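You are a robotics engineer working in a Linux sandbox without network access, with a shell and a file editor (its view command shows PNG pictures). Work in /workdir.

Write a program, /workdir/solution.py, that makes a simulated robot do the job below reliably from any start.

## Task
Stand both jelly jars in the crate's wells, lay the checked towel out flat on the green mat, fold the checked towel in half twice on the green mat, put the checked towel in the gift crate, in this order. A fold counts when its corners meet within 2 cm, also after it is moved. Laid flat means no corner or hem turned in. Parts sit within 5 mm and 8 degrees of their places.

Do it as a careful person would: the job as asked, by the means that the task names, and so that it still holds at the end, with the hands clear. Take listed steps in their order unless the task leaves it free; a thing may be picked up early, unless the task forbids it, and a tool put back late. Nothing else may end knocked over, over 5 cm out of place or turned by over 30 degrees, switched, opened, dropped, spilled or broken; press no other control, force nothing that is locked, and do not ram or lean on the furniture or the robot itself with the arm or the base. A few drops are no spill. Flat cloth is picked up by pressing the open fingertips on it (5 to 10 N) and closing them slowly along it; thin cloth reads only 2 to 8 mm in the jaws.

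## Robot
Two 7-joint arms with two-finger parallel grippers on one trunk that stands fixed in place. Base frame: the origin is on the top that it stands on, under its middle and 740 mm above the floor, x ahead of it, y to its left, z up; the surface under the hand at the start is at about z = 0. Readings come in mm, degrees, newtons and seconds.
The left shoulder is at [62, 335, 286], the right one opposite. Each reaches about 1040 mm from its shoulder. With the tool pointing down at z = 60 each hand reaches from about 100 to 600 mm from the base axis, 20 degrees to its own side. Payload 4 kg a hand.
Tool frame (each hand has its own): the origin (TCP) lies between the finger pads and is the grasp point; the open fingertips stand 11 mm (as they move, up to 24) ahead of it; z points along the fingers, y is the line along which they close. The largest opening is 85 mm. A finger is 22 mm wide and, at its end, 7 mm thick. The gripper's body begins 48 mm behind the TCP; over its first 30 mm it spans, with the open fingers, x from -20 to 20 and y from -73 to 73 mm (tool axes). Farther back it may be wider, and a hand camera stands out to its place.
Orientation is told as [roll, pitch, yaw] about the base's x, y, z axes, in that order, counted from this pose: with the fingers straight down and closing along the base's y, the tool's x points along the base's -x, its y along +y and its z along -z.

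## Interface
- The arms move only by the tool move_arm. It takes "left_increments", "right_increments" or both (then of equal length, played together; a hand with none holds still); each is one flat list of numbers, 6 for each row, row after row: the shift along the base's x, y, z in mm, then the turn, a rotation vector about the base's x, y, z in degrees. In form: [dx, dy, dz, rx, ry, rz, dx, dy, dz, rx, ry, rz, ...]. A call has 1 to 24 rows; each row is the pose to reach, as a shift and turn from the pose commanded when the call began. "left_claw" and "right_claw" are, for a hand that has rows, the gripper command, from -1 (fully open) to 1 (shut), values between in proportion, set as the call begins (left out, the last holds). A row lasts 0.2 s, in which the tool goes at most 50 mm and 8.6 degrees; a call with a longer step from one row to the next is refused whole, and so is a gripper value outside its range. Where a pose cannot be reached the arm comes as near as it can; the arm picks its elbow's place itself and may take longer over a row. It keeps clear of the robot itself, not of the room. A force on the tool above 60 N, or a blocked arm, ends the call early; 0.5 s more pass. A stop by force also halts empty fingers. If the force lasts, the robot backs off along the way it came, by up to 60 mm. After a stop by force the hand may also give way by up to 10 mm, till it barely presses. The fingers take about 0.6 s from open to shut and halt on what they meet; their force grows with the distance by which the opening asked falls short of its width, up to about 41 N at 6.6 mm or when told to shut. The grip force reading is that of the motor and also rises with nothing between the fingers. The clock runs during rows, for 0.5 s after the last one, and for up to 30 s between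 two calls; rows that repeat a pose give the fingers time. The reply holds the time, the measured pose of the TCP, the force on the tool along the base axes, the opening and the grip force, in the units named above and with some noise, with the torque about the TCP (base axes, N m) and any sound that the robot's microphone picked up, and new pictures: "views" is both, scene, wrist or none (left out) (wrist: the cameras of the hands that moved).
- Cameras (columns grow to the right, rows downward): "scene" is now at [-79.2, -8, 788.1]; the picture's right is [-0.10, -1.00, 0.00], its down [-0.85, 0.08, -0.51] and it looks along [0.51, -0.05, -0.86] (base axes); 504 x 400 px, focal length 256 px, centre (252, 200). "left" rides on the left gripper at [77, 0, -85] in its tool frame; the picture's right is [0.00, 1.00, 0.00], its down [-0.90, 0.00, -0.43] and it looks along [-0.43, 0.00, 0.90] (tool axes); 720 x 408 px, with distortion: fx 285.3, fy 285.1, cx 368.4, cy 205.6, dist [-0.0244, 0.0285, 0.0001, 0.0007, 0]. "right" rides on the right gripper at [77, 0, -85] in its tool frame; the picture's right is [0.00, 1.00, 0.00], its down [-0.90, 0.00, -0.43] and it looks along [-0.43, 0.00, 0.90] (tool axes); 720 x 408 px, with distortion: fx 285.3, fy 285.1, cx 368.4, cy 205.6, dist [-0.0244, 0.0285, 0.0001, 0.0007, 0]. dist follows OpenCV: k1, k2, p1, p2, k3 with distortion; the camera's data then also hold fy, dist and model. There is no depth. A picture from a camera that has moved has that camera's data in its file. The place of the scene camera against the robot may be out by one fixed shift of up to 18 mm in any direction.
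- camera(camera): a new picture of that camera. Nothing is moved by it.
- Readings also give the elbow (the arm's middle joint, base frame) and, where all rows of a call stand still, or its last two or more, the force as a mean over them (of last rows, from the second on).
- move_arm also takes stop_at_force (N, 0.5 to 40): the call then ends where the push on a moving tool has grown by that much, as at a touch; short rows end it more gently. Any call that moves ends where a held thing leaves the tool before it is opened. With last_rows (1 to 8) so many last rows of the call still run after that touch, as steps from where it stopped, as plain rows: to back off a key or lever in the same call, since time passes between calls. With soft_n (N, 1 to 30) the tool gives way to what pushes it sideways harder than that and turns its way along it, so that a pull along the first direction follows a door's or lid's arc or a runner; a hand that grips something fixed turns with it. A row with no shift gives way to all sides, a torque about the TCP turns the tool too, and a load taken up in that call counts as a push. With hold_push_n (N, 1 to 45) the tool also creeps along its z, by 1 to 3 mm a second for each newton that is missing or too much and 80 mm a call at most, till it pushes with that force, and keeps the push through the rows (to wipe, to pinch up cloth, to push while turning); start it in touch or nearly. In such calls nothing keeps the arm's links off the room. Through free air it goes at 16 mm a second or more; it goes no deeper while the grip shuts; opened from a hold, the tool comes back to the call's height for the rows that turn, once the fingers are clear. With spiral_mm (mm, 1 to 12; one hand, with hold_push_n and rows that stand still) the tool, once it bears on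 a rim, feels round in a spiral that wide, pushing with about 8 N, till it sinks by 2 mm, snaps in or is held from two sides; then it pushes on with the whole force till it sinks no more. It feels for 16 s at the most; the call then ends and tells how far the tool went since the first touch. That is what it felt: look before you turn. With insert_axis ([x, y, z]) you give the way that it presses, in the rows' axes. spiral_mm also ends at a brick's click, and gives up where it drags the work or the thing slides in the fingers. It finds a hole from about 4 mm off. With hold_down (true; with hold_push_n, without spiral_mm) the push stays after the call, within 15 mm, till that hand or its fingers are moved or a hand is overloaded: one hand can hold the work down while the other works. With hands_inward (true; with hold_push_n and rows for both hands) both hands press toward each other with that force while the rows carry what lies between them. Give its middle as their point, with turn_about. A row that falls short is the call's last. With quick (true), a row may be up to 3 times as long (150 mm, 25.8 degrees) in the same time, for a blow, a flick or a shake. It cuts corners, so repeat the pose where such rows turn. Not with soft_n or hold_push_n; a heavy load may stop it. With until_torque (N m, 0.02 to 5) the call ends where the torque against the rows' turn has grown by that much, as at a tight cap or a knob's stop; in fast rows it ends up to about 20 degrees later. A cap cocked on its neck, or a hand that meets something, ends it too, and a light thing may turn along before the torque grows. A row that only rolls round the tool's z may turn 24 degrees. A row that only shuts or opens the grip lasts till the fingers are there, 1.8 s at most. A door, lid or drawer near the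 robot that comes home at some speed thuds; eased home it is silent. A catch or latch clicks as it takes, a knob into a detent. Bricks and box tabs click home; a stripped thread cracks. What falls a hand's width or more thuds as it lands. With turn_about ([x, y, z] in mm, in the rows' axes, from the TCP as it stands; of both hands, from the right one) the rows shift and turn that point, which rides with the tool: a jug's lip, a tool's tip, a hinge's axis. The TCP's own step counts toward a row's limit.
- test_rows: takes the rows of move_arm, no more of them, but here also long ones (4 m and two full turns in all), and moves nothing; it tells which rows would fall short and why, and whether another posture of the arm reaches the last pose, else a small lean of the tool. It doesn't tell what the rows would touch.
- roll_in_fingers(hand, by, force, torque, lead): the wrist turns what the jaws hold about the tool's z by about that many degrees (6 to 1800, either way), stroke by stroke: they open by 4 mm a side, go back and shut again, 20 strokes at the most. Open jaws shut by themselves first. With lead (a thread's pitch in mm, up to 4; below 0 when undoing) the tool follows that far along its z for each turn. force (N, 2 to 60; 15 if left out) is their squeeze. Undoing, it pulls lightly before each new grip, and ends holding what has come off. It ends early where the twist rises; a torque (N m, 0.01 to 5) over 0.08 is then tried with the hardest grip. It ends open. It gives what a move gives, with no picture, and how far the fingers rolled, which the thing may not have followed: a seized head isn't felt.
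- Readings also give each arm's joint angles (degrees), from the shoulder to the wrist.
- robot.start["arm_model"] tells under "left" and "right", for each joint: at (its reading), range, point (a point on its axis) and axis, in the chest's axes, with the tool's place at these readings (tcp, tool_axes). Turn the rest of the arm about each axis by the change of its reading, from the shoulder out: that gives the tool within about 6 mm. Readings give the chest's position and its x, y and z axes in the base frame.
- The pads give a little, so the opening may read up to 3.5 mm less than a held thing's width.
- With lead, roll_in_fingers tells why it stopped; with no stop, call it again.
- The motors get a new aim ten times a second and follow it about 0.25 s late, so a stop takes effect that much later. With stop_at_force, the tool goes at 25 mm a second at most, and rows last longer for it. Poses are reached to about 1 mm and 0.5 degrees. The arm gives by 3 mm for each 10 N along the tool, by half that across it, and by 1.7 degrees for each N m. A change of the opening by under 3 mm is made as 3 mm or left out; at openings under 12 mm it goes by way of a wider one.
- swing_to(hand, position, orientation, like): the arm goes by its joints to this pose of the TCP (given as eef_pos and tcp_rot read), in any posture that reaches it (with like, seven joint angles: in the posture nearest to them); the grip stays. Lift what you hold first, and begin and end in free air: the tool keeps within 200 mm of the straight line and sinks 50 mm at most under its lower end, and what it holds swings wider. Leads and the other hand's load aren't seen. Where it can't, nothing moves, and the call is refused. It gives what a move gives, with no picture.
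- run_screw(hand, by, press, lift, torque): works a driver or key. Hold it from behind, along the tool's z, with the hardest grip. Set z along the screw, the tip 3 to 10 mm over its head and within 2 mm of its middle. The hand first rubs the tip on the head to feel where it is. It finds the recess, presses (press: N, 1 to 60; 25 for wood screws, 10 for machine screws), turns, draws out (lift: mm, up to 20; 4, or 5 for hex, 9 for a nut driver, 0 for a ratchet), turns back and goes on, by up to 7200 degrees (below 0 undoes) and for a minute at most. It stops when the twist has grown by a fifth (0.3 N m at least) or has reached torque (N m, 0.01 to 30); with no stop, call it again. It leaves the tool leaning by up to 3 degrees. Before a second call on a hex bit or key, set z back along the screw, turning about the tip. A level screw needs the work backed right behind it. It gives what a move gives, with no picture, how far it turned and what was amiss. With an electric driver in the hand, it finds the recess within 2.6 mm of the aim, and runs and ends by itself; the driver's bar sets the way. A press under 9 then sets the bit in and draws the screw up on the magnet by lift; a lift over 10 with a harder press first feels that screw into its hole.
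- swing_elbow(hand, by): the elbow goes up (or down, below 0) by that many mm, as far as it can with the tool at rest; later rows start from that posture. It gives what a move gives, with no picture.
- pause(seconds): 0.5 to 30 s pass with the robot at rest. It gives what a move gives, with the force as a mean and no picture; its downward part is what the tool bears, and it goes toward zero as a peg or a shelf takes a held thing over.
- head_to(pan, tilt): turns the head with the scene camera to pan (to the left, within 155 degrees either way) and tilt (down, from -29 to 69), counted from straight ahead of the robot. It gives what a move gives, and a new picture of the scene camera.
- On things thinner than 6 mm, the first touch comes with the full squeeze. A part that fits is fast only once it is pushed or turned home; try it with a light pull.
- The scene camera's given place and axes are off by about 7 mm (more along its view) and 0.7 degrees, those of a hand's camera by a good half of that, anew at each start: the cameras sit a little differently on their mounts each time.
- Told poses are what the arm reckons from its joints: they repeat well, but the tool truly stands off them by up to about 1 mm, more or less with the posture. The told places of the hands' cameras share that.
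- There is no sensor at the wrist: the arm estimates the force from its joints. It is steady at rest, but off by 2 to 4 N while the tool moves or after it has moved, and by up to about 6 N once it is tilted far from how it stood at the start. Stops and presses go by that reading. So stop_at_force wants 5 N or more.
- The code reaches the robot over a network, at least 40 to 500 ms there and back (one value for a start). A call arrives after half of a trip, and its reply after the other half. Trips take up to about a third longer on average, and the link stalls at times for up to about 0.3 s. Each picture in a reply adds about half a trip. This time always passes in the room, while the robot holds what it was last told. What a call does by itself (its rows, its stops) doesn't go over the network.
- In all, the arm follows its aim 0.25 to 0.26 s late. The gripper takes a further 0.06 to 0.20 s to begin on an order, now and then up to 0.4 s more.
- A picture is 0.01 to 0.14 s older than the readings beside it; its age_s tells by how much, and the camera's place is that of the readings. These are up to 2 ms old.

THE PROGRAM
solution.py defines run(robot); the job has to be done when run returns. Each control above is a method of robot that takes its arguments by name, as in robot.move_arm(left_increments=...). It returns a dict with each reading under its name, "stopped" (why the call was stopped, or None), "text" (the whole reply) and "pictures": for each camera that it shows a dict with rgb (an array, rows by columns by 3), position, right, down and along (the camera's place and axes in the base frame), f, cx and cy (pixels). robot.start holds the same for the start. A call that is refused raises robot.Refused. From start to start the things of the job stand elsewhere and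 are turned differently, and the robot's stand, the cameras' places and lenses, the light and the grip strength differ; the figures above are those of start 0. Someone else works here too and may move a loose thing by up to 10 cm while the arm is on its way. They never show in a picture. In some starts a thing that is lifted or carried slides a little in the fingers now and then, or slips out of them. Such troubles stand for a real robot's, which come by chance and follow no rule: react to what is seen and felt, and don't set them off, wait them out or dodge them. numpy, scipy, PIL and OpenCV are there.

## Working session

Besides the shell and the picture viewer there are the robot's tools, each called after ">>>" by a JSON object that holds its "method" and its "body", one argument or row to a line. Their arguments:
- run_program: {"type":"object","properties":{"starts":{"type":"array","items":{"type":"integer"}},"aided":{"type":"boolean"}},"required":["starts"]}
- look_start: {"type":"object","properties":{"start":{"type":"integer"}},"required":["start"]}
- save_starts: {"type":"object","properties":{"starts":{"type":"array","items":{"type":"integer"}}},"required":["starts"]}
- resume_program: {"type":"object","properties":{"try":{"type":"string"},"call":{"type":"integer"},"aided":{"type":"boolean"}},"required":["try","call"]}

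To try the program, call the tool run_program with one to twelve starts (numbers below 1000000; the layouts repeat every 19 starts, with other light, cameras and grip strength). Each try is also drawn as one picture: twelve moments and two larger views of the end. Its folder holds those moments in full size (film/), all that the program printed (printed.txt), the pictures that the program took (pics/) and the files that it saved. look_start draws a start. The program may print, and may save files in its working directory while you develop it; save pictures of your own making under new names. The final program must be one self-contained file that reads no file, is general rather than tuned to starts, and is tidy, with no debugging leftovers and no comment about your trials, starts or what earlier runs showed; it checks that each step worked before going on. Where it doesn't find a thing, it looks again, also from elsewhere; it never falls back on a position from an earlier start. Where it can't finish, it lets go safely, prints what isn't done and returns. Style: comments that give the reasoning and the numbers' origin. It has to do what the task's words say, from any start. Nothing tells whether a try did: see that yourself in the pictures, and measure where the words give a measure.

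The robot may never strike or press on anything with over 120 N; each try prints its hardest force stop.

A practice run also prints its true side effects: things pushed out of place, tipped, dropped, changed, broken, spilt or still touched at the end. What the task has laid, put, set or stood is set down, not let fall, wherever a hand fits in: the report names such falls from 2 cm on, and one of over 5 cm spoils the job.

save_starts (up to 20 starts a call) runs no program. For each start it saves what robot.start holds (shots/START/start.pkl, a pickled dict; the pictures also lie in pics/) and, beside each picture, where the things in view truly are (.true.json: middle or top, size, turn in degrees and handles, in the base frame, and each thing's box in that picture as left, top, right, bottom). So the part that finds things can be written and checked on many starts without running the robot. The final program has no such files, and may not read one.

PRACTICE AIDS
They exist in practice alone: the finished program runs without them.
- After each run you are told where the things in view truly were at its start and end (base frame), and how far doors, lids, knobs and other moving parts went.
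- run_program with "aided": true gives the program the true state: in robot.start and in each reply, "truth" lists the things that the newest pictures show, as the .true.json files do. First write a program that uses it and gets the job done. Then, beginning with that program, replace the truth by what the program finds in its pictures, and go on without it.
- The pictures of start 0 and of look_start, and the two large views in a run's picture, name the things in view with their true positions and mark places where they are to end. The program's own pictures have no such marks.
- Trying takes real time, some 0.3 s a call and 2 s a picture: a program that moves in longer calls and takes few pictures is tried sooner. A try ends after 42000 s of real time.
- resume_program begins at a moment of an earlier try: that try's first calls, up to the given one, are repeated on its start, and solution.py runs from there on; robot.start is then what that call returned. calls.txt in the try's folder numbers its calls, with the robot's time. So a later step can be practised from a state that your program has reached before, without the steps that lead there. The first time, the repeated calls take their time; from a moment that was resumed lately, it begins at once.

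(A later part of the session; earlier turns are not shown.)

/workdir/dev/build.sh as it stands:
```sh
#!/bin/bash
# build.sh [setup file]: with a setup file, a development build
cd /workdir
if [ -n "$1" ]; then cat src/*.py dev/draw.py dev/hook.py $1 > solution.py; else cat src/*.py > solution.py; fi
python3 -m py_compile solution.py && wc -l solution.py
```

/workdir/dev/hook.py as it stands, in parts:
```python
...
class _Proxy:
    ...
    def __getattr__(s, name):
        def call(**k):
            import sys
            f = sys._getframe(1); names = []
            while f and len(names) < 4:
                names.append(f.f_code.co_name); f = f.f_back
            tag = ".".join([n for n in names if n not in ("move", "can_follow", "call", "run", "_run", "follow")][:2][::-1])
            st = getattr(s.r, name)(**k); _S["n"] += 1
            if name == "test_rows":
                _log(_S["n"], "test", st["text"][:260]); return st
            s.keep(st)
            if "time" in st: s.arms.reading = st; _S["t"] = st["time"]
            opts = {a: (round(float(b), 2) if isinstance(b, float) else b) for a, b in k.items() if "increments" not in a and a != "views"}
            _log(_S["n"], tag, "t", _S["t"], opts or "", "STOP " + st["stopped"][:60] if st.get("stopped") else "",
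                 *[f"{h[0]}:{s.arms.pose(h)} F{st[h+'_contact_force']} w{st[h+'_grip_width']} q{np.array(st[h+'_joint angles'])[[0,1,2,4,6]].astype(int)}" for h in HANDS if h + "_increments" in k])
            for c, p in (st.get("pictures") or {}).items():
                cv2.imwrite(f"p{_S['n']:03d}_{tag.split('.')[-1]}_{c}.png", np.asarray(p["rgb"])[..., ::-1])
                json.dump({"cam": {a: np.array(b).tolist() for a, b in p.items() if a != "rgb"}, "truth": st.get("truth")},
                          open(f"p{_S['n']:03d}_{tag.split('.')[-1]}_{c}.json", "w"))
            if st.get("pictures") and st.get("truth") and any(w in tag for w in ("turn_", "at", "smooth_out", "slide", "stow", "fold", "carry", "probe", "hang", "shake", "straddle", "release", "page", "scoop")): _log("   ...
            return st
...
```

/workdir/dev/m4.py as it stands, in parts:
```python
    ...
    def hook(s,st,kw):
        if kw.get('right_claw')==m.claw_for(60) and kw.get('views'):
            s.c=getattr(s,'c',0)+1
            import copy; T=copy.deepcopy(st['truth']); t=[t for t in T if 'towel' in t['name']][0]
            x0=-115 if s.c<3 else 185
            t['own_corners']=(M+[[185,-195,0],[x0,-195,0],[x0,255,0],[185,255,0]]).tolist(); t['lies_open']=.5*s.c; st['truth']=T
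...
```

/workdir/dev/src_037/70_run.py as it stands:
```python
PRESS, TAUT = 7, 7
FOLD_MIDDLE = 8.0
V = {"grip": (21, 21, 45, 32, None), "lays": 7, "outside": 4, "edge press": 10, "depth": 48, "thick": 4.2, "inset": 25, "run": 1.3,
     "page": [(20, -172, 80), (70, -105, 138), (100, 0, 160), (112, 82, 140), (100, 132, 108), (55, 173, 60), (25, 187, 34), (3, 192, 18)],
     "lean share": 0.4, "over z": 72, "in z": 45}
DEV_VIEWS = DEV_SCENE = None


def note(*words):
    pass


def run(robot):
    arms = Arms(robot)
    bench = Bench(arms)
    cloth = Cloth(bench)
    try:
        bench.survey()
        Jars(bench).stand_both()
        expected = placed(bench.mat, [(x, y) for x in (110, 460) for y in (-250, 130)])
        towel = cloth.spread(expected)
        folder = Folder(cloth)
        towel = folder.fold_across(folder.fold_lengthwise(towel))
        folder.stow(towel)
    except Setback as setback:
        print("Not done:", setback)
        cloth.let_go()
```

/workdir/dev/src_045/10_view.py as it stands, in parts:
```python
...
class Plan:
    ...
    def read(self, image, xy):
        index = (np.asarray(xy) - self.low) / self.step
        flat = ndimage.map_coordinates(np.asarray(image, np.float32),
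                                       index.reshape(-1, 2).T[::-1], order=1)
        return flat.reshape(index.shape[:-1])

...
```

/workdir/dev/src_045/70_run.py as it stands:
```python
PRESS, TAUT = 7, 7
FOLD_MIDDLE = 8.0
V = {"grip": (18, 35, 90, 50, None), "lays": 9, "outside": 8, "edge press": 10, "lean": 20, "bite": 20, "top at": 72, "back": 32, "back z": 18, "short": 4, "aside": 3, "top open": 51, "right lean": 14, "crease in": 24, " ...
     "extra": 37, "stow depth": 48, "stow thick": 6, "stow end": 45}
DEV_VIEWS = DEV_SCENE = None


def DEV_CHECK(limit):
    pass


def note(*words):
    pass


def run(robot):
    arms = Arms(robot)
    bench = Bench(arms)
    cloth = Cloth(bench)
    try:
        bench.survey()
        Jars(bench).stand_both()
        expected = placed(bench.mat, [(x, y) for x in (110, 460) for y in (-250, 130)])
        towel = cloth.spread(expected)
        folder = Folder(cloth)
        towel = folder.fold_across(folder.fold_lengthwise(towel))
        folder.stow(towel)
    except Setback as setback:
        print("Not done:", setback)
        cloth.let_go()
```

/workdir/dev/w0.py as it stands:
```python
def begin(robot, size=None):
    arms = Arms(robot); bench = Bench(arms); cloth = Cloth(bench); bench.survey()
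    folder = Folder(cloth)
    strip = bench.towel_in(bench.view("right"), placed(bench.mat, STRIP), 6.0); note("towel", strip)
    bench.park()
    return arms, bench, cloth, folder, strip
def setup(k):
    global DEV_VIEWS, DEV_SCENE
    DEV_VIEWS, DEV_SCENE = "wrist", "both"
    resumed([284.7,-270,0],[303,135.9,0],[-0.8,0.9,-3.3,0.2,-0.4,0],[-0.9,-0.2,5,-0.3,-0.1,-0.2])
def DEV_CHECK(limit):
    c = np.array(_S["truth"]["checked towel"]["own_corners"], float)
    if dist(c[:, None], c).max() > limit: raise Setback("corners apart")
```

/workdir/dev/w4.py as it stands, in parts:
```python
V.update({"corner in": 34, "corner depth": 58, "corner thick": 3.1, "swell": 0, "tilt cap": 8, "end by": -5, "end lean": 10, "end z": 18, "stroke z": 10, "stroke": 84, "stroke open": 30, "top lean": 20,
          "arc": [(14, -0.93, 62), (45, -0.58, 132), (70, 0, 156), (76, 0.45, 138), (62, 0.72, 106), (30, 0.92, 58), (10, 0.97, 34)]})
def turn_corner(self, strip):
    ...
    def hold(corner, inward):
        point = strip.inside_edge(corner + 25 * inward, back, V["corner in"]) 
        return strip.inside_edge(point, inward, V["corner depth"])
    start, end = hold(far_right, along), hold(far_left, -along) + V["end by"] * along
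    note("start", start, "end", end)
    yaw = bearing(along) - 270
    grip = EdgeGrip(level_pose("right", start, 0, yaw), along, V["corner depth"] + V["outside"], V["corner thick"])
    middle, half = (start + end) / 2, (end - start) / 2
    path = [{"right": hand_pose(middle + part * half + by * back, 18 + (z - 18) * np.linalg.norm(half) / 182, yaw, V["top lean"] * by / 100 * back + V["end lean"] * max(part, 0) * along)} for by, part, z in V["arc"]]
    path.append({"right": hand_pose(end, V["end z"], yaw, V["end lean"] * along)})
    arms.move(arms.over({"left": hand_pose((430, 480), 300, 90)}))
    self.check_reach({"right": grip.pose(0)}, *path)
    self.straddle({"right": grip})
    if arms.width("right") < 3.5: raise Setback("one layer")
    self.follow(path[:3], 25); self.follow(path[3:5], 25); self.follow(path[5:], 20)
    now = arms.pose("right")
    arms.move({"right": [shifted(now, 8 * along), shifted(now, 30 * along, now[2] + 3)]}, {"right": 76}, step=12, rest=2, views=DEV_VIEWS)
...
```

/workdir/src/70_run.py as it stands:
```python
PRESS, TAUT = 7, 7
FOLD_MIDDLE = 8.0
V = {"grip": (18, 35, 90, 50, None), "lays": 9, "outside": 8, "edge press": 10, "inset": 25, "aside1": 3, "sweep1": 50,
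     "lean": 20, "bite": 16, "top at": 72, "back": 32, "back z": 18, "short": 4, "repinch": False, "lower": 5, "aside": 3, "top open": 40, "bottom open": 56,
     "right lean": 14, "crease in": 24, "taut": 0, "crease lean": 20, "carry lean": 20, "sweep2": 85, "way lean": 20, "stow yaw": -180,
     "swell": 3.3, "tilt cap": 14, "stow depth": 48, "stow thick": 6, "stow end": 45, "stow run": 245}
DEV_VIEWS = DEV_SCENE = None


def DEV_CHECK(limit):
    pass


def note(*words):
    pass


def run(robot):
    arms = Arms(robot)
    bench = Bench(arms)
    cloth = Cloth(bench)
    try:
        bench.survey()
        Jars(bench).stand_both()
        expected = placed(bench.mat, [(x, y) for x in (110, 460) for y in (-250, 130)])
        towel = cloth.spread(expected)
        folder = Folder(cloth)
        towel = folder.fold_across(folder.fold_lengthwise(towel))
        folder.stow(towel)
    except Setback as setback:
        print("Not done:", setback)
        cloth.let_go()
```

View /workdir/view/m.png

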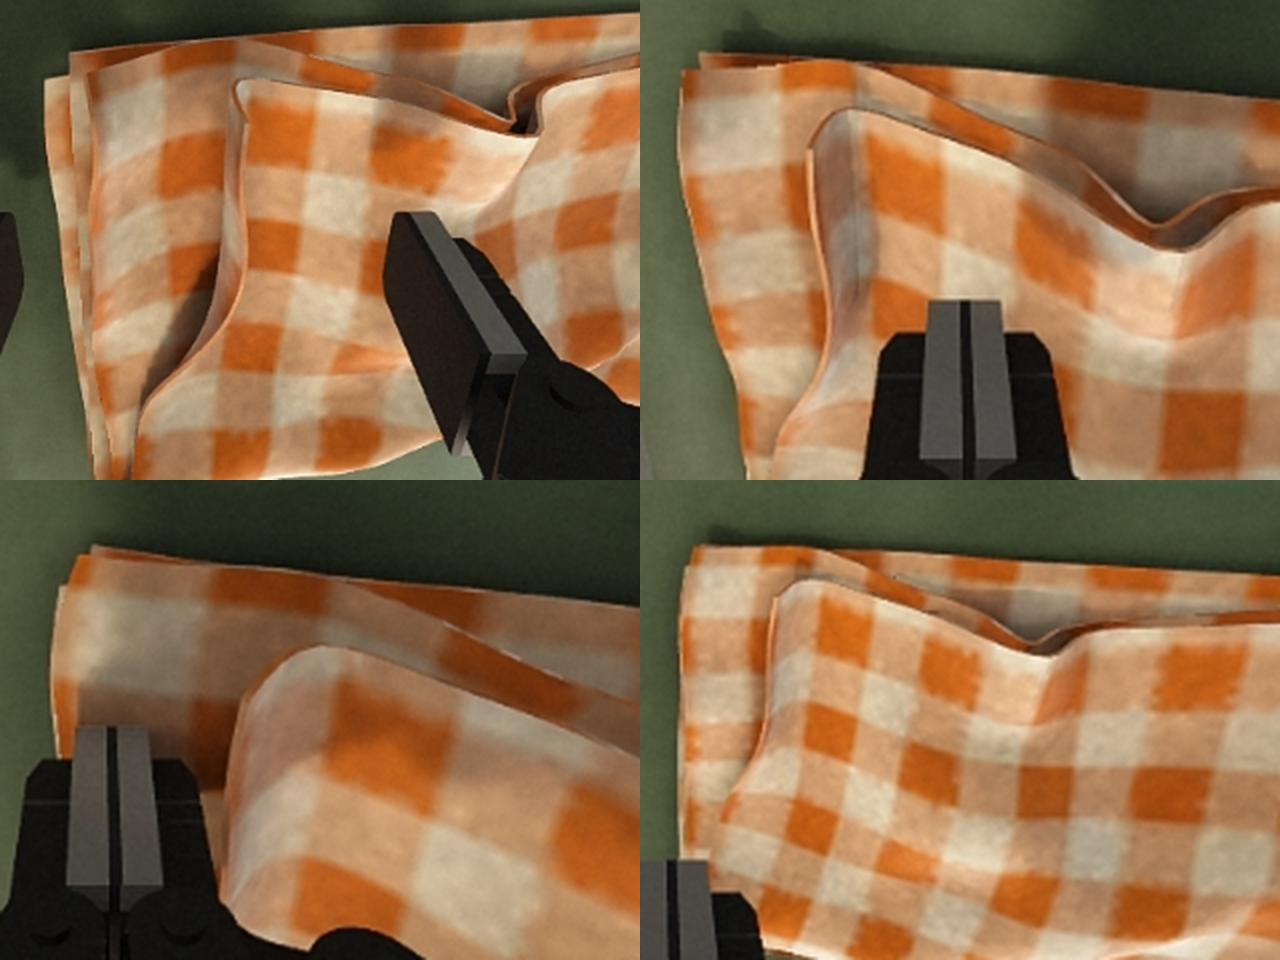

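```bash
cd /workdir && ls runs | tr '\n' ' ' | cut -c1-3000; echo; python3 dev/folds.py $(ls runs | grep 037_) | cut -c1-220; sed -n '/def fold_across/,/def stow/p' dev/src_037/65_fold.py; grep -n '^V = ' -A4 dev/src_037/70_run.py
```

```text
002_start0 003_start0 003_start7 004_start1 004_start14 004_start16 004_start2 004_start6 004_start8 005_start0 005_start1 005_start10 005_start11 005_start14 005_start15 005_start3 005_start4 005_start5 005_start6 005_start7 005_start9 006_start0 006_start1 006_start10 006_start11 006_start14 006_start15 006_start3 006_start4 006_start5 006_start6 006_start7 006_start9 007_start5 008_start5 009_start5 010_start5 011_start5 012_start5 013_start5 014_start5 015_start5 016_start5 017_start5 018_start0 019_start5 020_start5 021_start5 022_start5 023_start5 024_start5 025_start5 026_start5 027_start5 028_start5 029_start5 030_start5 031_start5 032_start5 033_start5 034_start5 035_start0 035_start1 035_start10 035_start11 035_start14 035_start16 035_start2 035_start3 035_start4 035_start6 035_start7 035_start8 036_start0 036_start1 036_start10 036_start11 036_start14 036_start18 036_start2 036_start3 036_start4 036_start5 036_start7 036_start9 037_start0 037_start1 037_start10 037_start11 037_start14 037_start18 037_start2 037_start3 037_start4 037_start5 037_start7 037_start9 038_start7 039_start7 040_start7 041_start7 042_start7 043_start7 044_start7 045_start7 046_start7 047_start7 048_start7 049_start7 050_start7 051_start7 052_start7 053_start7 054_start7 055_start7 056_start7 057_start7 058_start7 059_start7 060_start7 061_start7 062_start7 

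037_start0
037_start1
037_start10
  flat [[-116,-205,12],[175,-214,3],[177,219,3],[-118,213,9]]
  69 fold_lengthw w2.8/2.4       [[-95,-209,12],[151,-215,3],[156,218,3],[-95,221,6]] r247 l252 max502
  70 fold_lengthw w2.8/2.4       [[196,-251,16],[207,-257,14],[202,172,14],[189,174,17]] r13 l13 max432
  71 fold_lengthw w2.8/2.4       [[164,-257,3],[172,-257,10],[173,176,5],[170,175,3]] r11 l4 max434
  73 release w35.6               [[164,-257,3],[172,-257,10],[170,176,5],[167,175,3]] r11 l4 max434
  75 fold_across w2.4            [[195,63,17],[186,87,22],[170,176,5],[167,175,3]] r26 l4 max116
  76 fold_across w2.4            [[179,161,12],[167,179,6],[166,180,5],[166,176,3]] r22 l4 max24
  78 release w36.4               [[176,164,12],[164,182,6],[163,182,5],[163,179,3]] r22 l4 max23
  look                           [[176,164,12],[164,182,6],[163,182,5],[163,179,3]] r22 l4 max23
  86 straddle w52.4/52.0         [[176,164,12],[163,182,6],[163,182,5],[163,179,3]] r23 l4 max23
  90 straddle w4.4/5.6           [[174,168,14],[165,183,6],[166,183,5],[162,181,3]] r19 l5 max21
  91 straddle w4.0/2.0           [[166,179,15],[163,192,6],[164,191,5],[163,186,3]] r16 l5 max16
  92 stow w4.0/2.0               [[139,181,15],[140,195,5],[140,195,4],[143,188,3]] r17 l8 max18
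  93 stow w4.0/2.0               [[75,239,13],[88,249,5],[88,249,4],[85,239,3]] r18 l10 max19
  94 stow w4.0/2.0               [[84,278,52],[102,286,43],[103,286,42],[96,278,30]] r22 l16 max25
  95 stow w4.0/2.0               [[83,333,17],[101,339,8],[102,341,7],[97,330,6]] r21 l12 max23
  97 release w36.0/36.0          [[83,332,17],[101,338,8],[102,340,7],[96,329,6]] r21 l13 max23
  98 look w85.2/85.2             [[83,332,17],[101,338,8],[102,340,7],[96,329,6]] r21 l13 max23
037_start11
  flat [[-111,-207,3],[178,-201,3],[175,226,3],[-110,212,12]]
  103 fold_lengthw w2.3/2.3      [[-83,-211,3],[158,-191,3],[121,236,3],[-89,220,14]] r243 l212 max493
  104 fold_lengthw w2.3/2.3      [[202,-259,18],[224,-238,24],[198,183,72],[202,170,20]] r31 l54 max446
  105 fold_lengthw w2.9/2.3      [[164,-259,10],[169,-241,6],[121,184,6],[157,171,3]] r19 l38 max446
  107 release w35.9              [[164,-259,10],[169,-241,6],[122,183,6],[157,171,3]] r19 l37 max445
  109 fold_across w2.3           [[229,73,32],[200,84,30],[122,183,6],[157,171,3]] r31 l37 max156
  110 fold_across w2.9           [[176,168,3],[145,129,7],[114,189,4],[158,173,3]] r50 l47 max68
  112 release w35.6              [[174,169,3],[145,129,7],[114,189,4],[158,173,3]] r50 l47 max68
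  look                           [[174,169,3],[145,129,7],[114,189,4],[158,173,3]] r50 l47 max68
037_start14
037_start18
  flat [[-122,-208,7],[171,-214,3],[175,214,6],[-115,221,3]]
  90 fold_lengthw w3.0/2.2       [[-100,-211,7],[146,-217,3],[154,214,6],[-94,223,3]] r247 l249 max503
  91 fold_lengthw w3.0/2.2       [[204,-257,16],[213,-259,21],[208,171,20],[203,177,14]] r10 l10 max437
  92 fold_lengthw w3.0/2.2       [[170,-258,3],[170,-257,6],[168,173,9],[170,178,4]] r3 l7 max437
  94 release w35.5               [[170,-258,3],[170,-257,6],[166,173,9],[169,178,4]] r3 l8 max437
  96 fold_across w2.2            [[209,75,24],[171,93,28],[166,173,9],[169,178,4]] r42 l8 max112
  97 fold_across w2.2            [[172,173,12],[153,187,3],[165,178,6],[169,178,4]] r25 l4 max25
  99 release w36.3               [[170,176,12],[150,189,3],[165,178,6],[169,178,5]] r25 l4 max25
  look                           [[170,176,12],[150,189,3],[165,178,6],[169,178,5]] r25 l4 max25
  107 straddle w53.3/54.0        [[170,176,12],[150,189,3],[165,178,6],[169,178,5]] r25 l4 max25
  111 straddle w4.8/12.6         [[172,183,12],[153,197,3],[170,187,6],[172,187,4]] r25 l3 max25
  112 straddle w4.1/11.5         [[169,185,12],[156,198,3],[173,187,7],[175,188,4]] r20 l4 max21
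  113 stow w4.1/11.1             [[149,184,12],[142,200,3],[156,181,10],[159,181,5]] r20 l6 max26
  114 stow w4.1/2.2              [[84,239,11],[97,251,4],[87,230,10],[88,227,6]] r19 l5 max26
  115 stow w4.1/2.2              [[88,280,50],[102,289,43],[87,275,22],[88,279,13]] r18 l10 max37
  116 stow w4.1/2.2              [[84,330,15],[100,338,6],[87,319,13],[87,317,9]] r20 l4 max25
  118 release w35.9/36.3         [[79,334,15],[94,342,6],[80,323,14],[81,321,9]] r19 l5 max25
  119 look w85.1/85.1            [[79,334,15],[94,342,6],[80,323,14],[81,321,9]] r19 l5 max25
037_start2
037_start3
  flat [[-119,-205,8],[170,-212,7],[174,214,7],[-119,214,3]]
  72 fold_lengthw w2.5/2.8       [[-97,-209,8],[145,-215,3],[152,215,7],[-94,223,3]] r243 l247 max499
  73 fold_lengthw w2.5/2.8       [[198,-256,18],[211,-259,18],[214,166,16],[208,174,17]] r13 l10 max433
  74 fold_lengthw w2.5/2.8       [[167,-257,3],[168,-258,7],[170,169,9],[166,177,6]] r4 l9 max435
  76 release w36.3               [[167,-257,3],[168,-258,7],[169,169,9],[165,177,6]] r4 l9 max435
  78 fold_across w2.8            [[211,66,21],[204,82,25],[169,169,9],[165,177,6]] r18 l9 max121
  79 fold_across w3.1            [[172,172,10],[157,188,4],[168,173,6],[165,177,3]] r23 l6 max23
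  81 release w36.0               [[170,174,11],[155,189,4],[168,173,6],[165,177,3]] r22 l6 max22
  look                           [[170,174,11],[155,189,4],[168,173,6],[165,177,3]] r22 l6 max22
  89 straddle w52.7/53.6         [[170,174,11],[154,189,4],[168,173,6],[165,177,3]] r23 l6 max23
  93 straddle w11.5/10.8         [[167,177,12],[154,191,3],[169,175,7],[166,178,3]] r21 l6 max22
  94 straddle w9.3/9.9           [[153,184,12],[142,196,3],[160,179,10],[159,181,6]] r19 l5 max26
  95 stow w9.3/9.6               [[134,194,10],[126,211,3],[138,188,8],[138,191,3]] r20 l6 max26
  96 stow w8.7/3.1               [[88,254,12],[98,274,7],[88,248,8],[90,250,3]] r23 l6 max28
  97 stow w8.7/3.1               [[98,313,30],[112,317,9],[101,309,25],[102,308,23]] r26 l2 max26
  98 stow w9.3/3.1               [[91,347,16],[106,359,6],[94,341,13],[95,340,7]] r22 l6 max23
  100 release w36.0/36.0         [[89,343,15],[106,354,7],[93,337,13],[94,336,7]] r22 l6 max22
  101 look w85.2/85.2            [[89,343,15],[106,354,7],[93,337,13],[94,336,7]] r22 l6 max22
037_start4
  flat [[-113,-205,10],[178,-209,4],[174,220,5],[-118,218,3]]
  105 fold_lengthw w2.9/2.3      [[-91,-211,10],[154,-210,4],[154,220,5],[-95,225,3]] r246 l250 max502
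  106 fold_lengthw w2.9/2.3      [[188,-254,18],[195,-255,20],[205,173,14],[197,180,14]] r7 l11 max435
  107 fold_lengthw w2.9/2.3      [[168,-257,3],[169,-254,5],[172,173,6],[169,181,3]] r4 l9 max438
  109 release w36.0              [[168,-257,3],[169,-254,6],[171,173,6],[169,181,3]] r4 l9 max438
  111 fold_across w2.3           [[191,70,17],[182,88,24],[171,173,6],[169,181,3]] r21 l9 max114
  112 fold_across w2.3           [[182,149,11],[157,138,6],[171,174,6],[169,181,3]] r28 l8 max45
  114 release w36.4              [[182,148,11],[157,138,7],[171,174,6],[169,181,3]] r27 l8 max45
  look                           [[182,148,11],[157,138,7],[171,174,6],[169,181,3]] r27 l8 max45
  122 straddle w52.4/52.7        [[183,146,11],[158,138,6],[171,174,6],[169,181,3]] r27 l8 max44
  126 straddle w12.8/3.6         [[187,144,11],[163,137,6],[177,173,6],[173,180,3]] r25 l9 max44
  127 straddle w12.1/2.3         [[184,141,13],[162,134,7],[182,162,6],[179,169,3]] r24 l8 max39
  128 stow w12.4/2.3             [[144,139,11],[120,144,6],[149,158,7],[149,164,3]] r25 l7 max35
  129 stow w12.4/2.3             [[50,217,10],[47,242,6],[65,220,6],[70,224,3]] r25 l7 max29
  130 stow w12.4/2.3             [[49,264,47],[62,288,47],[64,279,16],[66,282,13]] r27 l5 max42
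  131 stow w12.4/2.3             [[50,317,15],[67,340,12],[65,314,9],[64,316,6]] r29 l4 max29
  133 release w36.4/36.4         [[54,321,14],[71,346,12],[70,320,9],[69,321,6]] r30 l3 max30
  134 look w85.1/85.1            [[54,321,14],[71,346,12],[70,320,9],[69,321,6]] r30 l3 max30
037_start5
037_start7
  flat [[-114,-206,4],[180,-212,3],[175,218,6],[-116,214,3]]
  69 fold_lengthw w2.4/2.4       [[-91,-212,4],[157,-212,3],[152,219,7],[-93,220,3]] r249 l246 max500
  70 fold_lengthw w2.4/2.4       [[200,-254,16],[206,-258,16],[211,173,19],[202,171,18]] r7 l9 max431
  71 fold_lengthw w2.4/2.4       [[162,-257,3],[170,-258,5],[170,173,10],[167,175,6]] r8 l5 max433
  73 release w36.5               [[162,-257,3],[170,-258,5],[168,173,10],[165,175,6]] r8 l5 max433
  75 fold_across w2.4            [[201,69,19],[183,94,25],[168,173,10],[165,175,6]] r31 l5 max113
  76 fold_across w2.9            [[176,147,3],[164,179,5],[168,174,5],[165,175,3]] r34 l4 max34
  78 release w35.5               [[176,153,3],[162,180,7],[167,175,6],[165,175,4]] r31 l3 max31
  look                           [[176,153,3],[162,180,7],[167,175,6],[165,175,4]] r31 l3 max31
  86 straddle w53.3/52.1         [[176,153,3],[162,180,7],[167,175,7],[165,175,4]] r31 l4 max31
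  90 straddle w7.2/5.3           [[178,166,3],[162,181,7],[168,176,6],[165,176,4]] r22 l4 max22
  91 straddle w4.3/2.9           [[164,174,4],[149,190,7],[156,185,6],[162,179,3]] r22 l9 max22
  92 stow w4.3/2.9               [[139,178,5],[132,199,7],[135,195,7],[141,185,3]] r22 l12 max22
  93 stow w4.1/2.9               [[75,238,5],[92,253,11],[91,251,9],[86,242,3]] r23 l12 max23
  94 stow w4.1/2.9               [[79,286,46],[100,301,50],[101,302,49],[94,287,44]] r26 l17 max27
  95 stow w4.3/2.9               [[78,332,7],[101,347,10],[102,349,9],[96,335,6]] r28 l16 max29
  97 release w36.0/35.5          [[75,332,8],[98,346,10],[100,348,10],[93,334,6]] r27 l16 max30
  98 look w85.2/85.2             [[75,332,8],[98,346,10],[100,348,10],[93,334,6]] r27 l16 max30
037_start9
    def fold_across(self, half):
        arms, mat = self.arms, self.bench.mat
        arms.move(arms.over({"left": self.bench.parked("left")}))
        path = []
        for x, y, z in V["page"]:
            out = np.array([x + 19, y * half / 192])
            azimuth = mat[2] + (bearing(out) if z > 20 else 90)
            rise = np.degrees(np.arctan2(z - 18, np.linalg.norm(out)))
            path.append({"right": hand_pose(placed(mat, CREASE + out), z, azimuth - 180, -V["lean share"] * rise * heading(azimuth))})
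        self.follow(path[:4], 25)
        self.follow(path[4:], 25)
        self.release(["right"], -heading(mat[2]))
        return self.look()

    def look(self):
        corners = CREASE + [(x, y) for x in (-25, TOWEL_SHORT / 2 + 25) for y in (-30, TOWEL_LONG / 2 + 30)]
        towel = self.bench.look_at_towel(placed(self.bench.mat, corners), 10.0)
        note("towel", towel)
        self.cloth.misfit(towel, (TOWEL_SHORT / 2, TOWEL_LONG / 2))
        return towel

    def straddle(self, grip):
        arms = self.arms
        arms.move(arms.over(grip.poses(0, 70)), dict.fromkeys(HANDS, grip.opening))
        arms.move({hand: [touching(pose, 6)] for hand, pose in grip.poses(0).items()}, step=35)
        arms.move(dict.fromkeys(HANDS, []), rest=3, hold_push_n=V["edge press"], views=DEV_VIEWS)
        for closed in (0.22, 0.45, 0.7, 1):
            arms.move({hand: [shifted(pose, z=arms.pose(hand)[2])] for hand, pose in grip.poses(closed).items()},
                      dict.fromkeys(HANDS, grip.opening * (1 - closed)), rest=1 + 2 * (closed == 1),
                      hold_push_n=V["edge press"], views=DEV_VIEWS if closed == 1 else None)
        self.follow([{hand: shifted(arms.pose(hand), -8 * grip.inward, 26) for hand in HANDS}], 15)

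    def stow(self, towel):
3:V = {"grip": (21, 21, 45, 32, None), "lays": 7, "outside": 4, "edge press": 10, "depth": 48, "thick": 4.2, "inset": 25, "run": 1.3,
4-     "page": [(20, -172, 80), (70, -105, 138), (100, 0, 160), (112, 82, 140), (100, 132, 108), (55, 173, 60), (25, 187, 34), (3, 192, 18)],
5-     "lean share": 0.4, "over z": 72, "in z": 45}
6-DEV_VIEWS = DEV_SCENE = None
7-
```

```bash
cd /workdir && for r in 038 039 040 041 042 043 044 045 046 047 048 049 050; do d=$(ls -d runs/${r}_*); echo "== $d: $(grep -o -E '^[0-9]+ [a-z_]+\.?[a-z_]*' $d/log.txt | awk '{print $2}' | uniq | tr '\n' ' ' | cut -c1-260)"; grep -E "open " $d/log.txt | tail -1 | cut -c1-170; done; sed -n '/def fold_across/,/def stow_st/p' dev/src_045/65_fold.py | head -70
```

```text
== runs/038_start7: test look_at_towel.look park.swing test fold_lengthwise 
       open 0.93 top 43.0 own [[192, -44, 3], [438, -48, 7], [449, -480, 3], [174, -476, 4]] d03 432 d12 432 d01 246 d23 275 dmax 506
== runs/039_start7: test look_at_towel.look park.swing test fold_lengthwise fold_lengthwise.press fold_lengthwise fold_lengthwise.release test look_at_towel.look park.swing test fold_across.straddle straddle.press fold_across.straddle fold_across fold_across.release test look_at_
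TOWEL 37 area 0.31 open 0.32 top 49.0 own [[282, -97, 3], [305, -195, 3], [237, -201, 3], [225, -116, 3]] d03 60 d12 68 d01 101 d23 86 dmax 113
== runs/040_start7: park.swing test fold_across fold_across.press fold_across fold_across.press fold_across fold_across.release test look_at_towel.look test look_at_towel.look park.swing stow test stow.straddle straddle.press stow.straddle stow stow.release stow.look 
       open 0.34 top 59.0 own [[125, 266, 1], [180, 79, 6], [169, 44, 6], [125, 189, 3]] d03 77 d12 37 d01 195 d23 152 dmax 226
== runs/041_start7: park.swing test fold_across.bare_bottom_hem bare_bottom_hem.press fold_across.bare_bottom_hem fold_across fold_across.press fold_across 
       open 0.12 top 236.0 own [[342, -240, 3], [428, -294, 19], [432, -310, 21], [373, -306, 3]] d03 73 d12 17 d01 103 d23 62 dmax 115
== runs/042_start7: park.swing test fold_across fold_across.pinch pinch.press fold_across.pinch fold_across fold_across.pinch pinch.press fold_across.pinch fold_across fold_across.release test look_at_towel.look 
       open 0.27 top 26.0 own [[486, -250, 3], [482, -235, 3], [490, -243, 8], [487, -258, 3]] d03 8 d12 12 d01 16 d23 16 dmax 24
== runs/043_start7: park.swing test fold_across fold_across.pinch pinch.press fold_across.pinch fold_across fold_across.pinch pinch.press fold_across.pinch fold_across 
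       open 0.09 top 242.0 own [[411, -288, 4], [416, -279, 16], [454, -327, 51], [443, -307, 42]] d03 53 d12 71 d01 16 d23 25 dmax 75
== runs/044_start7: park.swing test fold_across.take_bottom_hem take_bottom_hem.pinch pinch.press take_bottom_hem.pinch fold_across.take_bottom_hem take_bottom_hem.pinch pinch.press take_bottom_hem.pinch fold_across.take_bottom_hem fold_across fold_across.pinch pinch.press fold_a
       open 0.26 top 61.0 own [[241, 41, 11], [160, 81, 9], [158, 69, 10], [190, 174, 6]] d03 143 d12 12 d01 90 d23 110 dmax 143
== runs/045_start7: park.swing test fold_across.take_bottom_hem take_bottom_hem.pinch pinch.press take_bottom_hem.pinch fold_across.take_bottom_hem take_bottom_hem.pinch pinch.press take_bottom_hem.pinch fold_across.take_bottom_hem fold_across fold_across.pinch pinch.press fold_a
       open 0.27 top 30.0 own [[183, 73, 6], [196, 82, 6], [177, 64, 9], [174, 66, 6]] d03 11 d12 26 d01 16 d23 5 dmax 27
== runs/046_start7: park.swing fold_one fold_one.pinch pinch.press fold_one.pinch fold_one fold_one.release 
       open 0.27 top 47.0 own [[336, -302, 3], [379, -326, 3], [335, -293, 17], [324, -341, 20]] d03 44 d12 57 d01 49 d23 49 dmax 59
== runs/047_start7: park.swing test 
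TOWEL 0 area 0.49 open 0.5 top 19.0 own [[447, -39, 3], [451, -41, 9], [451, -472, 5], [444, -471, 3]] d03 432 d12 431 d01 7 d23 7 dmax 433
== runs/048_start7: park.swing test 
TOWEL 0 area 0.49 open 0.5 top 19.0 own [[447, -39, 3], [451, -41, 9], [451, -472, 5], [444, -471, 3]] d03 432 d12 431 d01 7 d23 7 dmax 433
== runs/049_start7: park.swing test fold_across.take_bottom_hem take_bottom_hem.pinch pinch.press take_bottom_hem.pinch fold_across.take_bottom_hem take_bottom_hem.pinch pinch.press take_bottom_hem.pinch fold_across.take_bottom_hem fold_across fold_across.pinch pinch.press fold_a
       open 0.09 top 241.0 own [[458, -325, 26], [419, -325, 23], [401, -362, 43], [411, -363, 27]] d03 60 d12 46 d01 39 d23 19 dmax 70
== runs/050_start7: park.swing test fold_across.take_bottom_hem take_bottom_hem.pinch pinch.press take_bottom_hem.pinch fold_across.take_bottom_hem take_bottom_hem.pinch pinch.press take_bottom_hem.pinch fold_across.take_bottom_hem fold_across 
       open 0.09 top 243.0 own [[487, -320, 24], [405, -284, 18], [497, -342, 78], [495, -342, 52]] d03 36 d12 124 d01 90 d23 26 dmax 124
    def fold_across(self, strip):
        arms, mat = self.arms, self.bench.mat
        near_right, far_right, far_left, near_left = strip.quad()
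        crease, hem = strip.halfway(near_left, near_right, 0), strip.halfway(far_right, far_left, 0)
        out = unit(hem - crease)
        crease, hem = crease - V["aside"] * left_of(out), hem - V["aside"] * left_of(out)
        poses = {"left": hand_pose(crease + V["crease in"] * out, 0, bearing(out), -V["crease lean"] * out),
                 "right": hand_pose(hem - (V["bite"] - 11) * out, 0, bearing(out) - 180, V["right lean"] * out)}
        drop, way = TOWEL_LONG / 2 - 25, left_of(heading(mat[2]))
        goal = placed(mat, SQUARE + (TOWEL_SHORT / 4 - (hem - middle_of(poses)) @ out, TOWEL_LONG / 4 - 19))
        start, *down = laying_down(carried(poses, goal, mat[2] - bearing(out), 16), way, drop)
        self.check_reach(poses, start, *down)
        self.take_bottom_hem(hem, out)
        arms.move({"left": [shifted(poses["left"], z=45)]}, views=DEV_VIEWS)
        self.pinch({"left": poses["left"]})
        poses = {hand: arms.pose(hand) for hand in HANDS}
        self.follow([{hand: shifted(pose, z=28) for hand, pose in poses.items()}], 10)
        poses["left"][:2] -= V["taut"] * out
        start, *down = laying_down(carried(poses, goal, mat[2] - bearing(out), 16), way, drop + 6, V["lower"])
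        self.follow([{hand: shifted(pose, z=start[hand][2]) for hand, pose in poses.items()}, start], 25)
        DEV_CHECK(60)
        self.follow(down, 24)
        self.release(dict.fromkeys(HANDS, way))
        arms.move({hand: [shifted(arms.pose(hand), (0, 120 * SIDE[hand]), TRAVEL + 40)] for hand in HANDS})
        return self.look_at_square()

    def stow(self, square):
        arms, bench = self.arms, self.bench
        _, _, far, near = square.quad()
        along = unit(near - far)
        inward = left_of(along)
        held = level_pose("right", square.inside_edge((far + near) / 2, inward, V["stow depth"]), 0, bearing(-along))
        grip = EdgeGrip(held, inward, V["stow depth"] + V["outside"], V["stow thick"])
        poses, drop = {"right": grip.pose(1)}, TOWEL_LONG / 2 - V["stow depth"]
        ends = carried({"right": held}, placed(bench.crate, (V["stow end"], 0)), bench.crate[2] - 90 - held[3], 22)
        start, *down = laying_down(ends, heading(bench.crate[2]), drop)
        here, z = middle_of(poses), drop + CRATE.height + 35
        up = [carried(poses, here + 0.15 * drop * inward, 0, 0.6 * drop), carried(poses, here + 0.7 * drop * inward, 0, z)]
        over = [{"right": shifted(start["right"], z=z)}, start]
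        arms.move(arms.over({"left": hand_pose((430, 520), 300, 90)}))
        self.check_reach({"right": grip.pose(0)}, *up, *over, *down)
        self.straddle({"right": grip})
        self.follow(up, 25)
        self.follow(over, 25)
        self.follow(down, 24)
        self.release({"right": heading(bench.crate[2])})
        bench.look({"right": camera_pose(bench.crate[:2] + (0, -60), 340, -90, 15)})


STRIP, SQUARE = np.array([95.0, 15]), np.array([80.0, 100])
```

```bash
cd /workdir && for r in 047 048; do d=$(ls -d runs/${r}_*); grep -E " test |NOTE" $d/log.txt | cut -c1-330; done; cat dev/w2.py dev/w3.py | cut -c1-200; sed -n 1,60p dev/kin.py; which gcc g++ cc clang; python3 -c "import mujoco" ; python3 -c "import numba"; nproc
```

```text
2 test left hand would fall short: row 10, 11, 12 (row 10: the arm would meet the other arm; short by 57.0 mm and 3.0 degrees; another posture of the arm reaches the last pose)
NOTE across (285, -220)
2 test every row is in reach
NOTE top (285, -220)
3 test every row is in reach
NOTE across (285, -270)
4 test every row is in reach
NOTE top (285, -270)
5 test every row is in reach
NOTE across (285, -320)
6 test left hand would fall short: row 6 (row 6: the arm would meet the other arm; short by 8.0 mm and 0.0 degrees; another posture of the arm reaches the last pose)
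NOTE top (285, -320)
7 test every row is in reach
NOTE across (235, -270)
8 test every row is in reach
NOTE top (235, -270)
9 test every row is in reach
NOTE stow (285, -220) 0
11 test every row is in reach
NOTE stow (285, -220) -180
12 test every row is in reach
NOTE stow (285, -270) 0
13 test every row is in reach
NOTE stow (285, -270) -180
14 test every row is in reach
NOTE stow (285, -320) 0
15 test every row is in reach
NOTE stow (285, -320) -180
16 test every row is in reach
NOTE stow (235, -270) 0
17 test every row is in reach
NOTE stow (235, -270) -180
18 test every row is in reach
def _run(robot):
    arms, bench, cloth, folder, strip = begin(robot)
    folder.stow(folder.fold_across(strip))
def _run(robot):
    arms, bench, cloth, folder, strip = begin(robot)
    mats = [(285,-220),(285,-270),(285,-320),(235,-270)]
    for m in mats:
        mat = bench.boxes[MAT] = np.array([*m, 0.0]); bench.boxes[CRATE] = mat + (18, 405, 0)
        crease, hem = placed(mat, STRIP + (-72, 0)), placed(mat, STRIP + (82, 0))
        poses = folder.across_poses(crease, hem); up, down = folder.across_stations(poses)
        note("across", m); arms.can_follow(joined(arms.over(poses), *up, *down))
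        top = hand_pose(hem - (72, 0), 0, 0, (-20, 0))
        note("top", m); arms.can_follow(joined(arms.over({"left": top, "right": shifted(poses["right"], (20, 0), 60)}), {"left": shifted(top, (-32, 0), 15), "right": hand_pose(hem - (3, 0), 0, -180)})
    arms.move(arms.over({"left": hand_pose((430, 520), 300, 90)}))
    for m in mats:
        mat = bench.boxes[MAT] = np.array([*m, 0.0]); bench.boxes[CRATE] = mat + (18, 405, 0)
        for yaw in (0, -180):
            held = level_pose("right", placed(mat, SQUARE + (0, 109 - 48)), 0, yaw)
            up, over, down = folder.stow_stations(held, np.array([0, -1.0]))
            note("stow", m, yaw); arms.can_follow(joined(arms.over({"right": held}), *up, *over, *down))
import pickle, numpy as np
from scipy.spatial.transform import Rotation as Rot
s=pickle.load(open('/workdir/shots/0/start.pkl','rb')); AM=s['arm_model']; CH=np.array([0,0,285.7])
def fk(h,q):
    m=AM[h]; R=np.eye(3); t=np.zeros(3); pts=[]; axs=[]
    for p,a,q0,qi in zip(m['point'],m['axis'],m['at'],q):
        p=np.array(p)+CH; a=np.array(a)/np.linalg.norm(a)
        pts.append(R@p+t); axs.append(R@a)
        Q=Rot.from_rotvec(a*np.radians(qi-q0)).as_matrix()
        t=R@(p-Q@p)+t; R=R@Q
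    return R@(np.array(m['tcp'])+CH)+t, R@np.array(m['tool_axes']).T, np.array(pts), np.array(axs)
def ik(h,p,R,q,it=60):
    q=np.array(q,float); lo,hi=np.array(AM[h]['range']).T
    for _ in range(it):
        P,Q,pts,axs=fk(h,q)
        e=np.r_[p-P,200*Rot.from_matrix(R@Q.T).as_rotvec()]
        if np.linalg.norm(e)<0.3: break
        J=np.vstack([np.cross(axs,P-pts).T,200*axs.T])
        free=np.ones(7,bool)
        for k in range(3):
            Jf=J*free
            dq=Jf.T@np.linalg.solve(Jf@Jf.T+25*np.eye(6),e)
            bad=((q>=hi-1e-6)&(dq>0))|((q<=lo+1e-6)&(dq<0))
            if not bad.any(): break
            free&=~bad
        dq=np.degrees(dq); dq*=min(1,10/max(1e-9,np.abs(dq).max()))
        q=np.clip(q+dq,lo,hi)
    return q,np.linalg.norm(e)
if __name__=='__main__':
    for h,q in(('left',[6.2,18.3,-18.6,87.0,-4.6,98.6,155.1]),('right',[-78.4,17.8,-136.7,78.0,48.3,85.2,132.4]),('right',[-25.3,64.5,-67.2,106.7,69.5,62.6,168.7])):
        P,Q,pts,_=fk(h,q); print(P.round(1),pts.round(0).tolist(), np.linalg.norm(np.diff(pts,axis=0),axis=1).round(0))
2which: no gcc in (/usr/local/sbin:/usr/local/bin:/usr/sbin:/usr/bin:/sbin:/bin)
which: no g++ in (/usr/local/sbin:/usr/local/bin:/usr/sbin:/usr/bin:/sbin:/bin)
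which: no cc in (/usr/local/sbin:/usr/local/bin:/usr/sbin:/usr/bin:/sbin:/bin)
which: no clang in (/usr/local/sbin:/usr/local/bin:/usr/sbin:/usr/bin:/sbin:/bin)
Traceback (most recent call last):
  File "<string>", line 1, in <module>
    import numba
ModuleNotFoundError: No module named 'numba'
```

```bash
cd /workdir && python3 - <<'E'
s=open('dev/w4.py').read()
s=s.replace('"corner in": 34','"corner in": 68, "swing": 0.25').replace('"corner thick": 3.1','"corner thick": 2.4').replace('"corner depth": 58','"corner depth": 52')
s=s.replace('for by, part, z in V["arc"]]','for by, part, z in np.array(V["arc"]) * (V["swing"], 1, 1)]')
open('dev/w4.py','w').write(s)
s=open('dev/hook.py').read()
s=s.replace("""w{st[h+'_grip_width']} q""","""w{st[h+'_grip_width']} T{st[h+'_torque'] if 'hold_push_n' in k else ''} q""")
open('dev/hook.py','w').write(s)
E
cat dev/show.sh; dev/build.sh "dev/w0.py dev/w6lib.py dev/w4.py"
```

```text
#!/bin/bash
cd /workdir; date; r=${1:-$(ls runs | tail -1)}; echo $r
sed -E 's/ q\[[^]]*\]//g; s/\{[^}]*\}//; s/ +/ /g; s/\[ /[/g; s/, /,/g' runs/$r/log.txt | grep -v -E "^ File|^ [~^ ]+$|test every|park.swing" | awk '!(/^ open/ && $0==last){print} /^ open/{last=$0}' | cut -c1-220
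1781 solution.py
```

>>> {"method": "resume_program", "body": {
  "try": "039_start7",
  "call": 79,
  "aided": true
}}

```text
start 7: the program ran to its end; ended at 297 s after 41 calls; force stops 0; side effects: none; picture: runs/063_start7/film.png
truly, at the start (base frame, mm): cactus jelly jar middle [473.0, 343.0, 41.0], turned 130.0 degrees; cactus jelly jar middle [281.0, 343.0, 41.0], turned -121.0 degrees; checked towel middle [612.0, -312.0, 19.0], its own corners [[735.0, -411.0, 16.0], [636.0, -414.0, 5.0], [522.0, -248.0, 1.0], [665.0, -242.0, 24.0]], 22% lying open; green mat top [285.0, -270.0, 2.0], turned 90.0 degrees; gift crate top [269.0, 135.0, 5.0], turned 90.0 degrees; gift crate middle [303.0, 135.0, 20.0], turned 90.0 degrees
truly, at the end (base frame, mm): cactus jelly jar middle [473.0, 343.0, 41.0], turned 130.0 degrees; cactus jelly jar middle [281.0, 343.0, 41.0], turned -121.0 degrees; checked towel middle [277.0, 124.0, 10.0], its own corners [[378.0, 53.0, 8.0], [379.0, 55.0, 9.0], [395.0, 72.0, 6.0], [376.0, 85.0, 13.0]], 26% lying open; green mat top [285.0, -270.0, 2.0], turned 90.0 degrees; gift crate top [269.0, 145.0, 5.0], turned 90.0 degrees; gift crate middle [303.0, 145.0, 20.0], turned 90.0 degrees; press lever middle [190.0, 480.0, 25.0], turned 180.0 degrees; press lid middle [348.0, 515.0, 21.0], turned 90.0 degrees
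0.49 | 0.25[14,19,8,18] | sim 297s wall 671s
```

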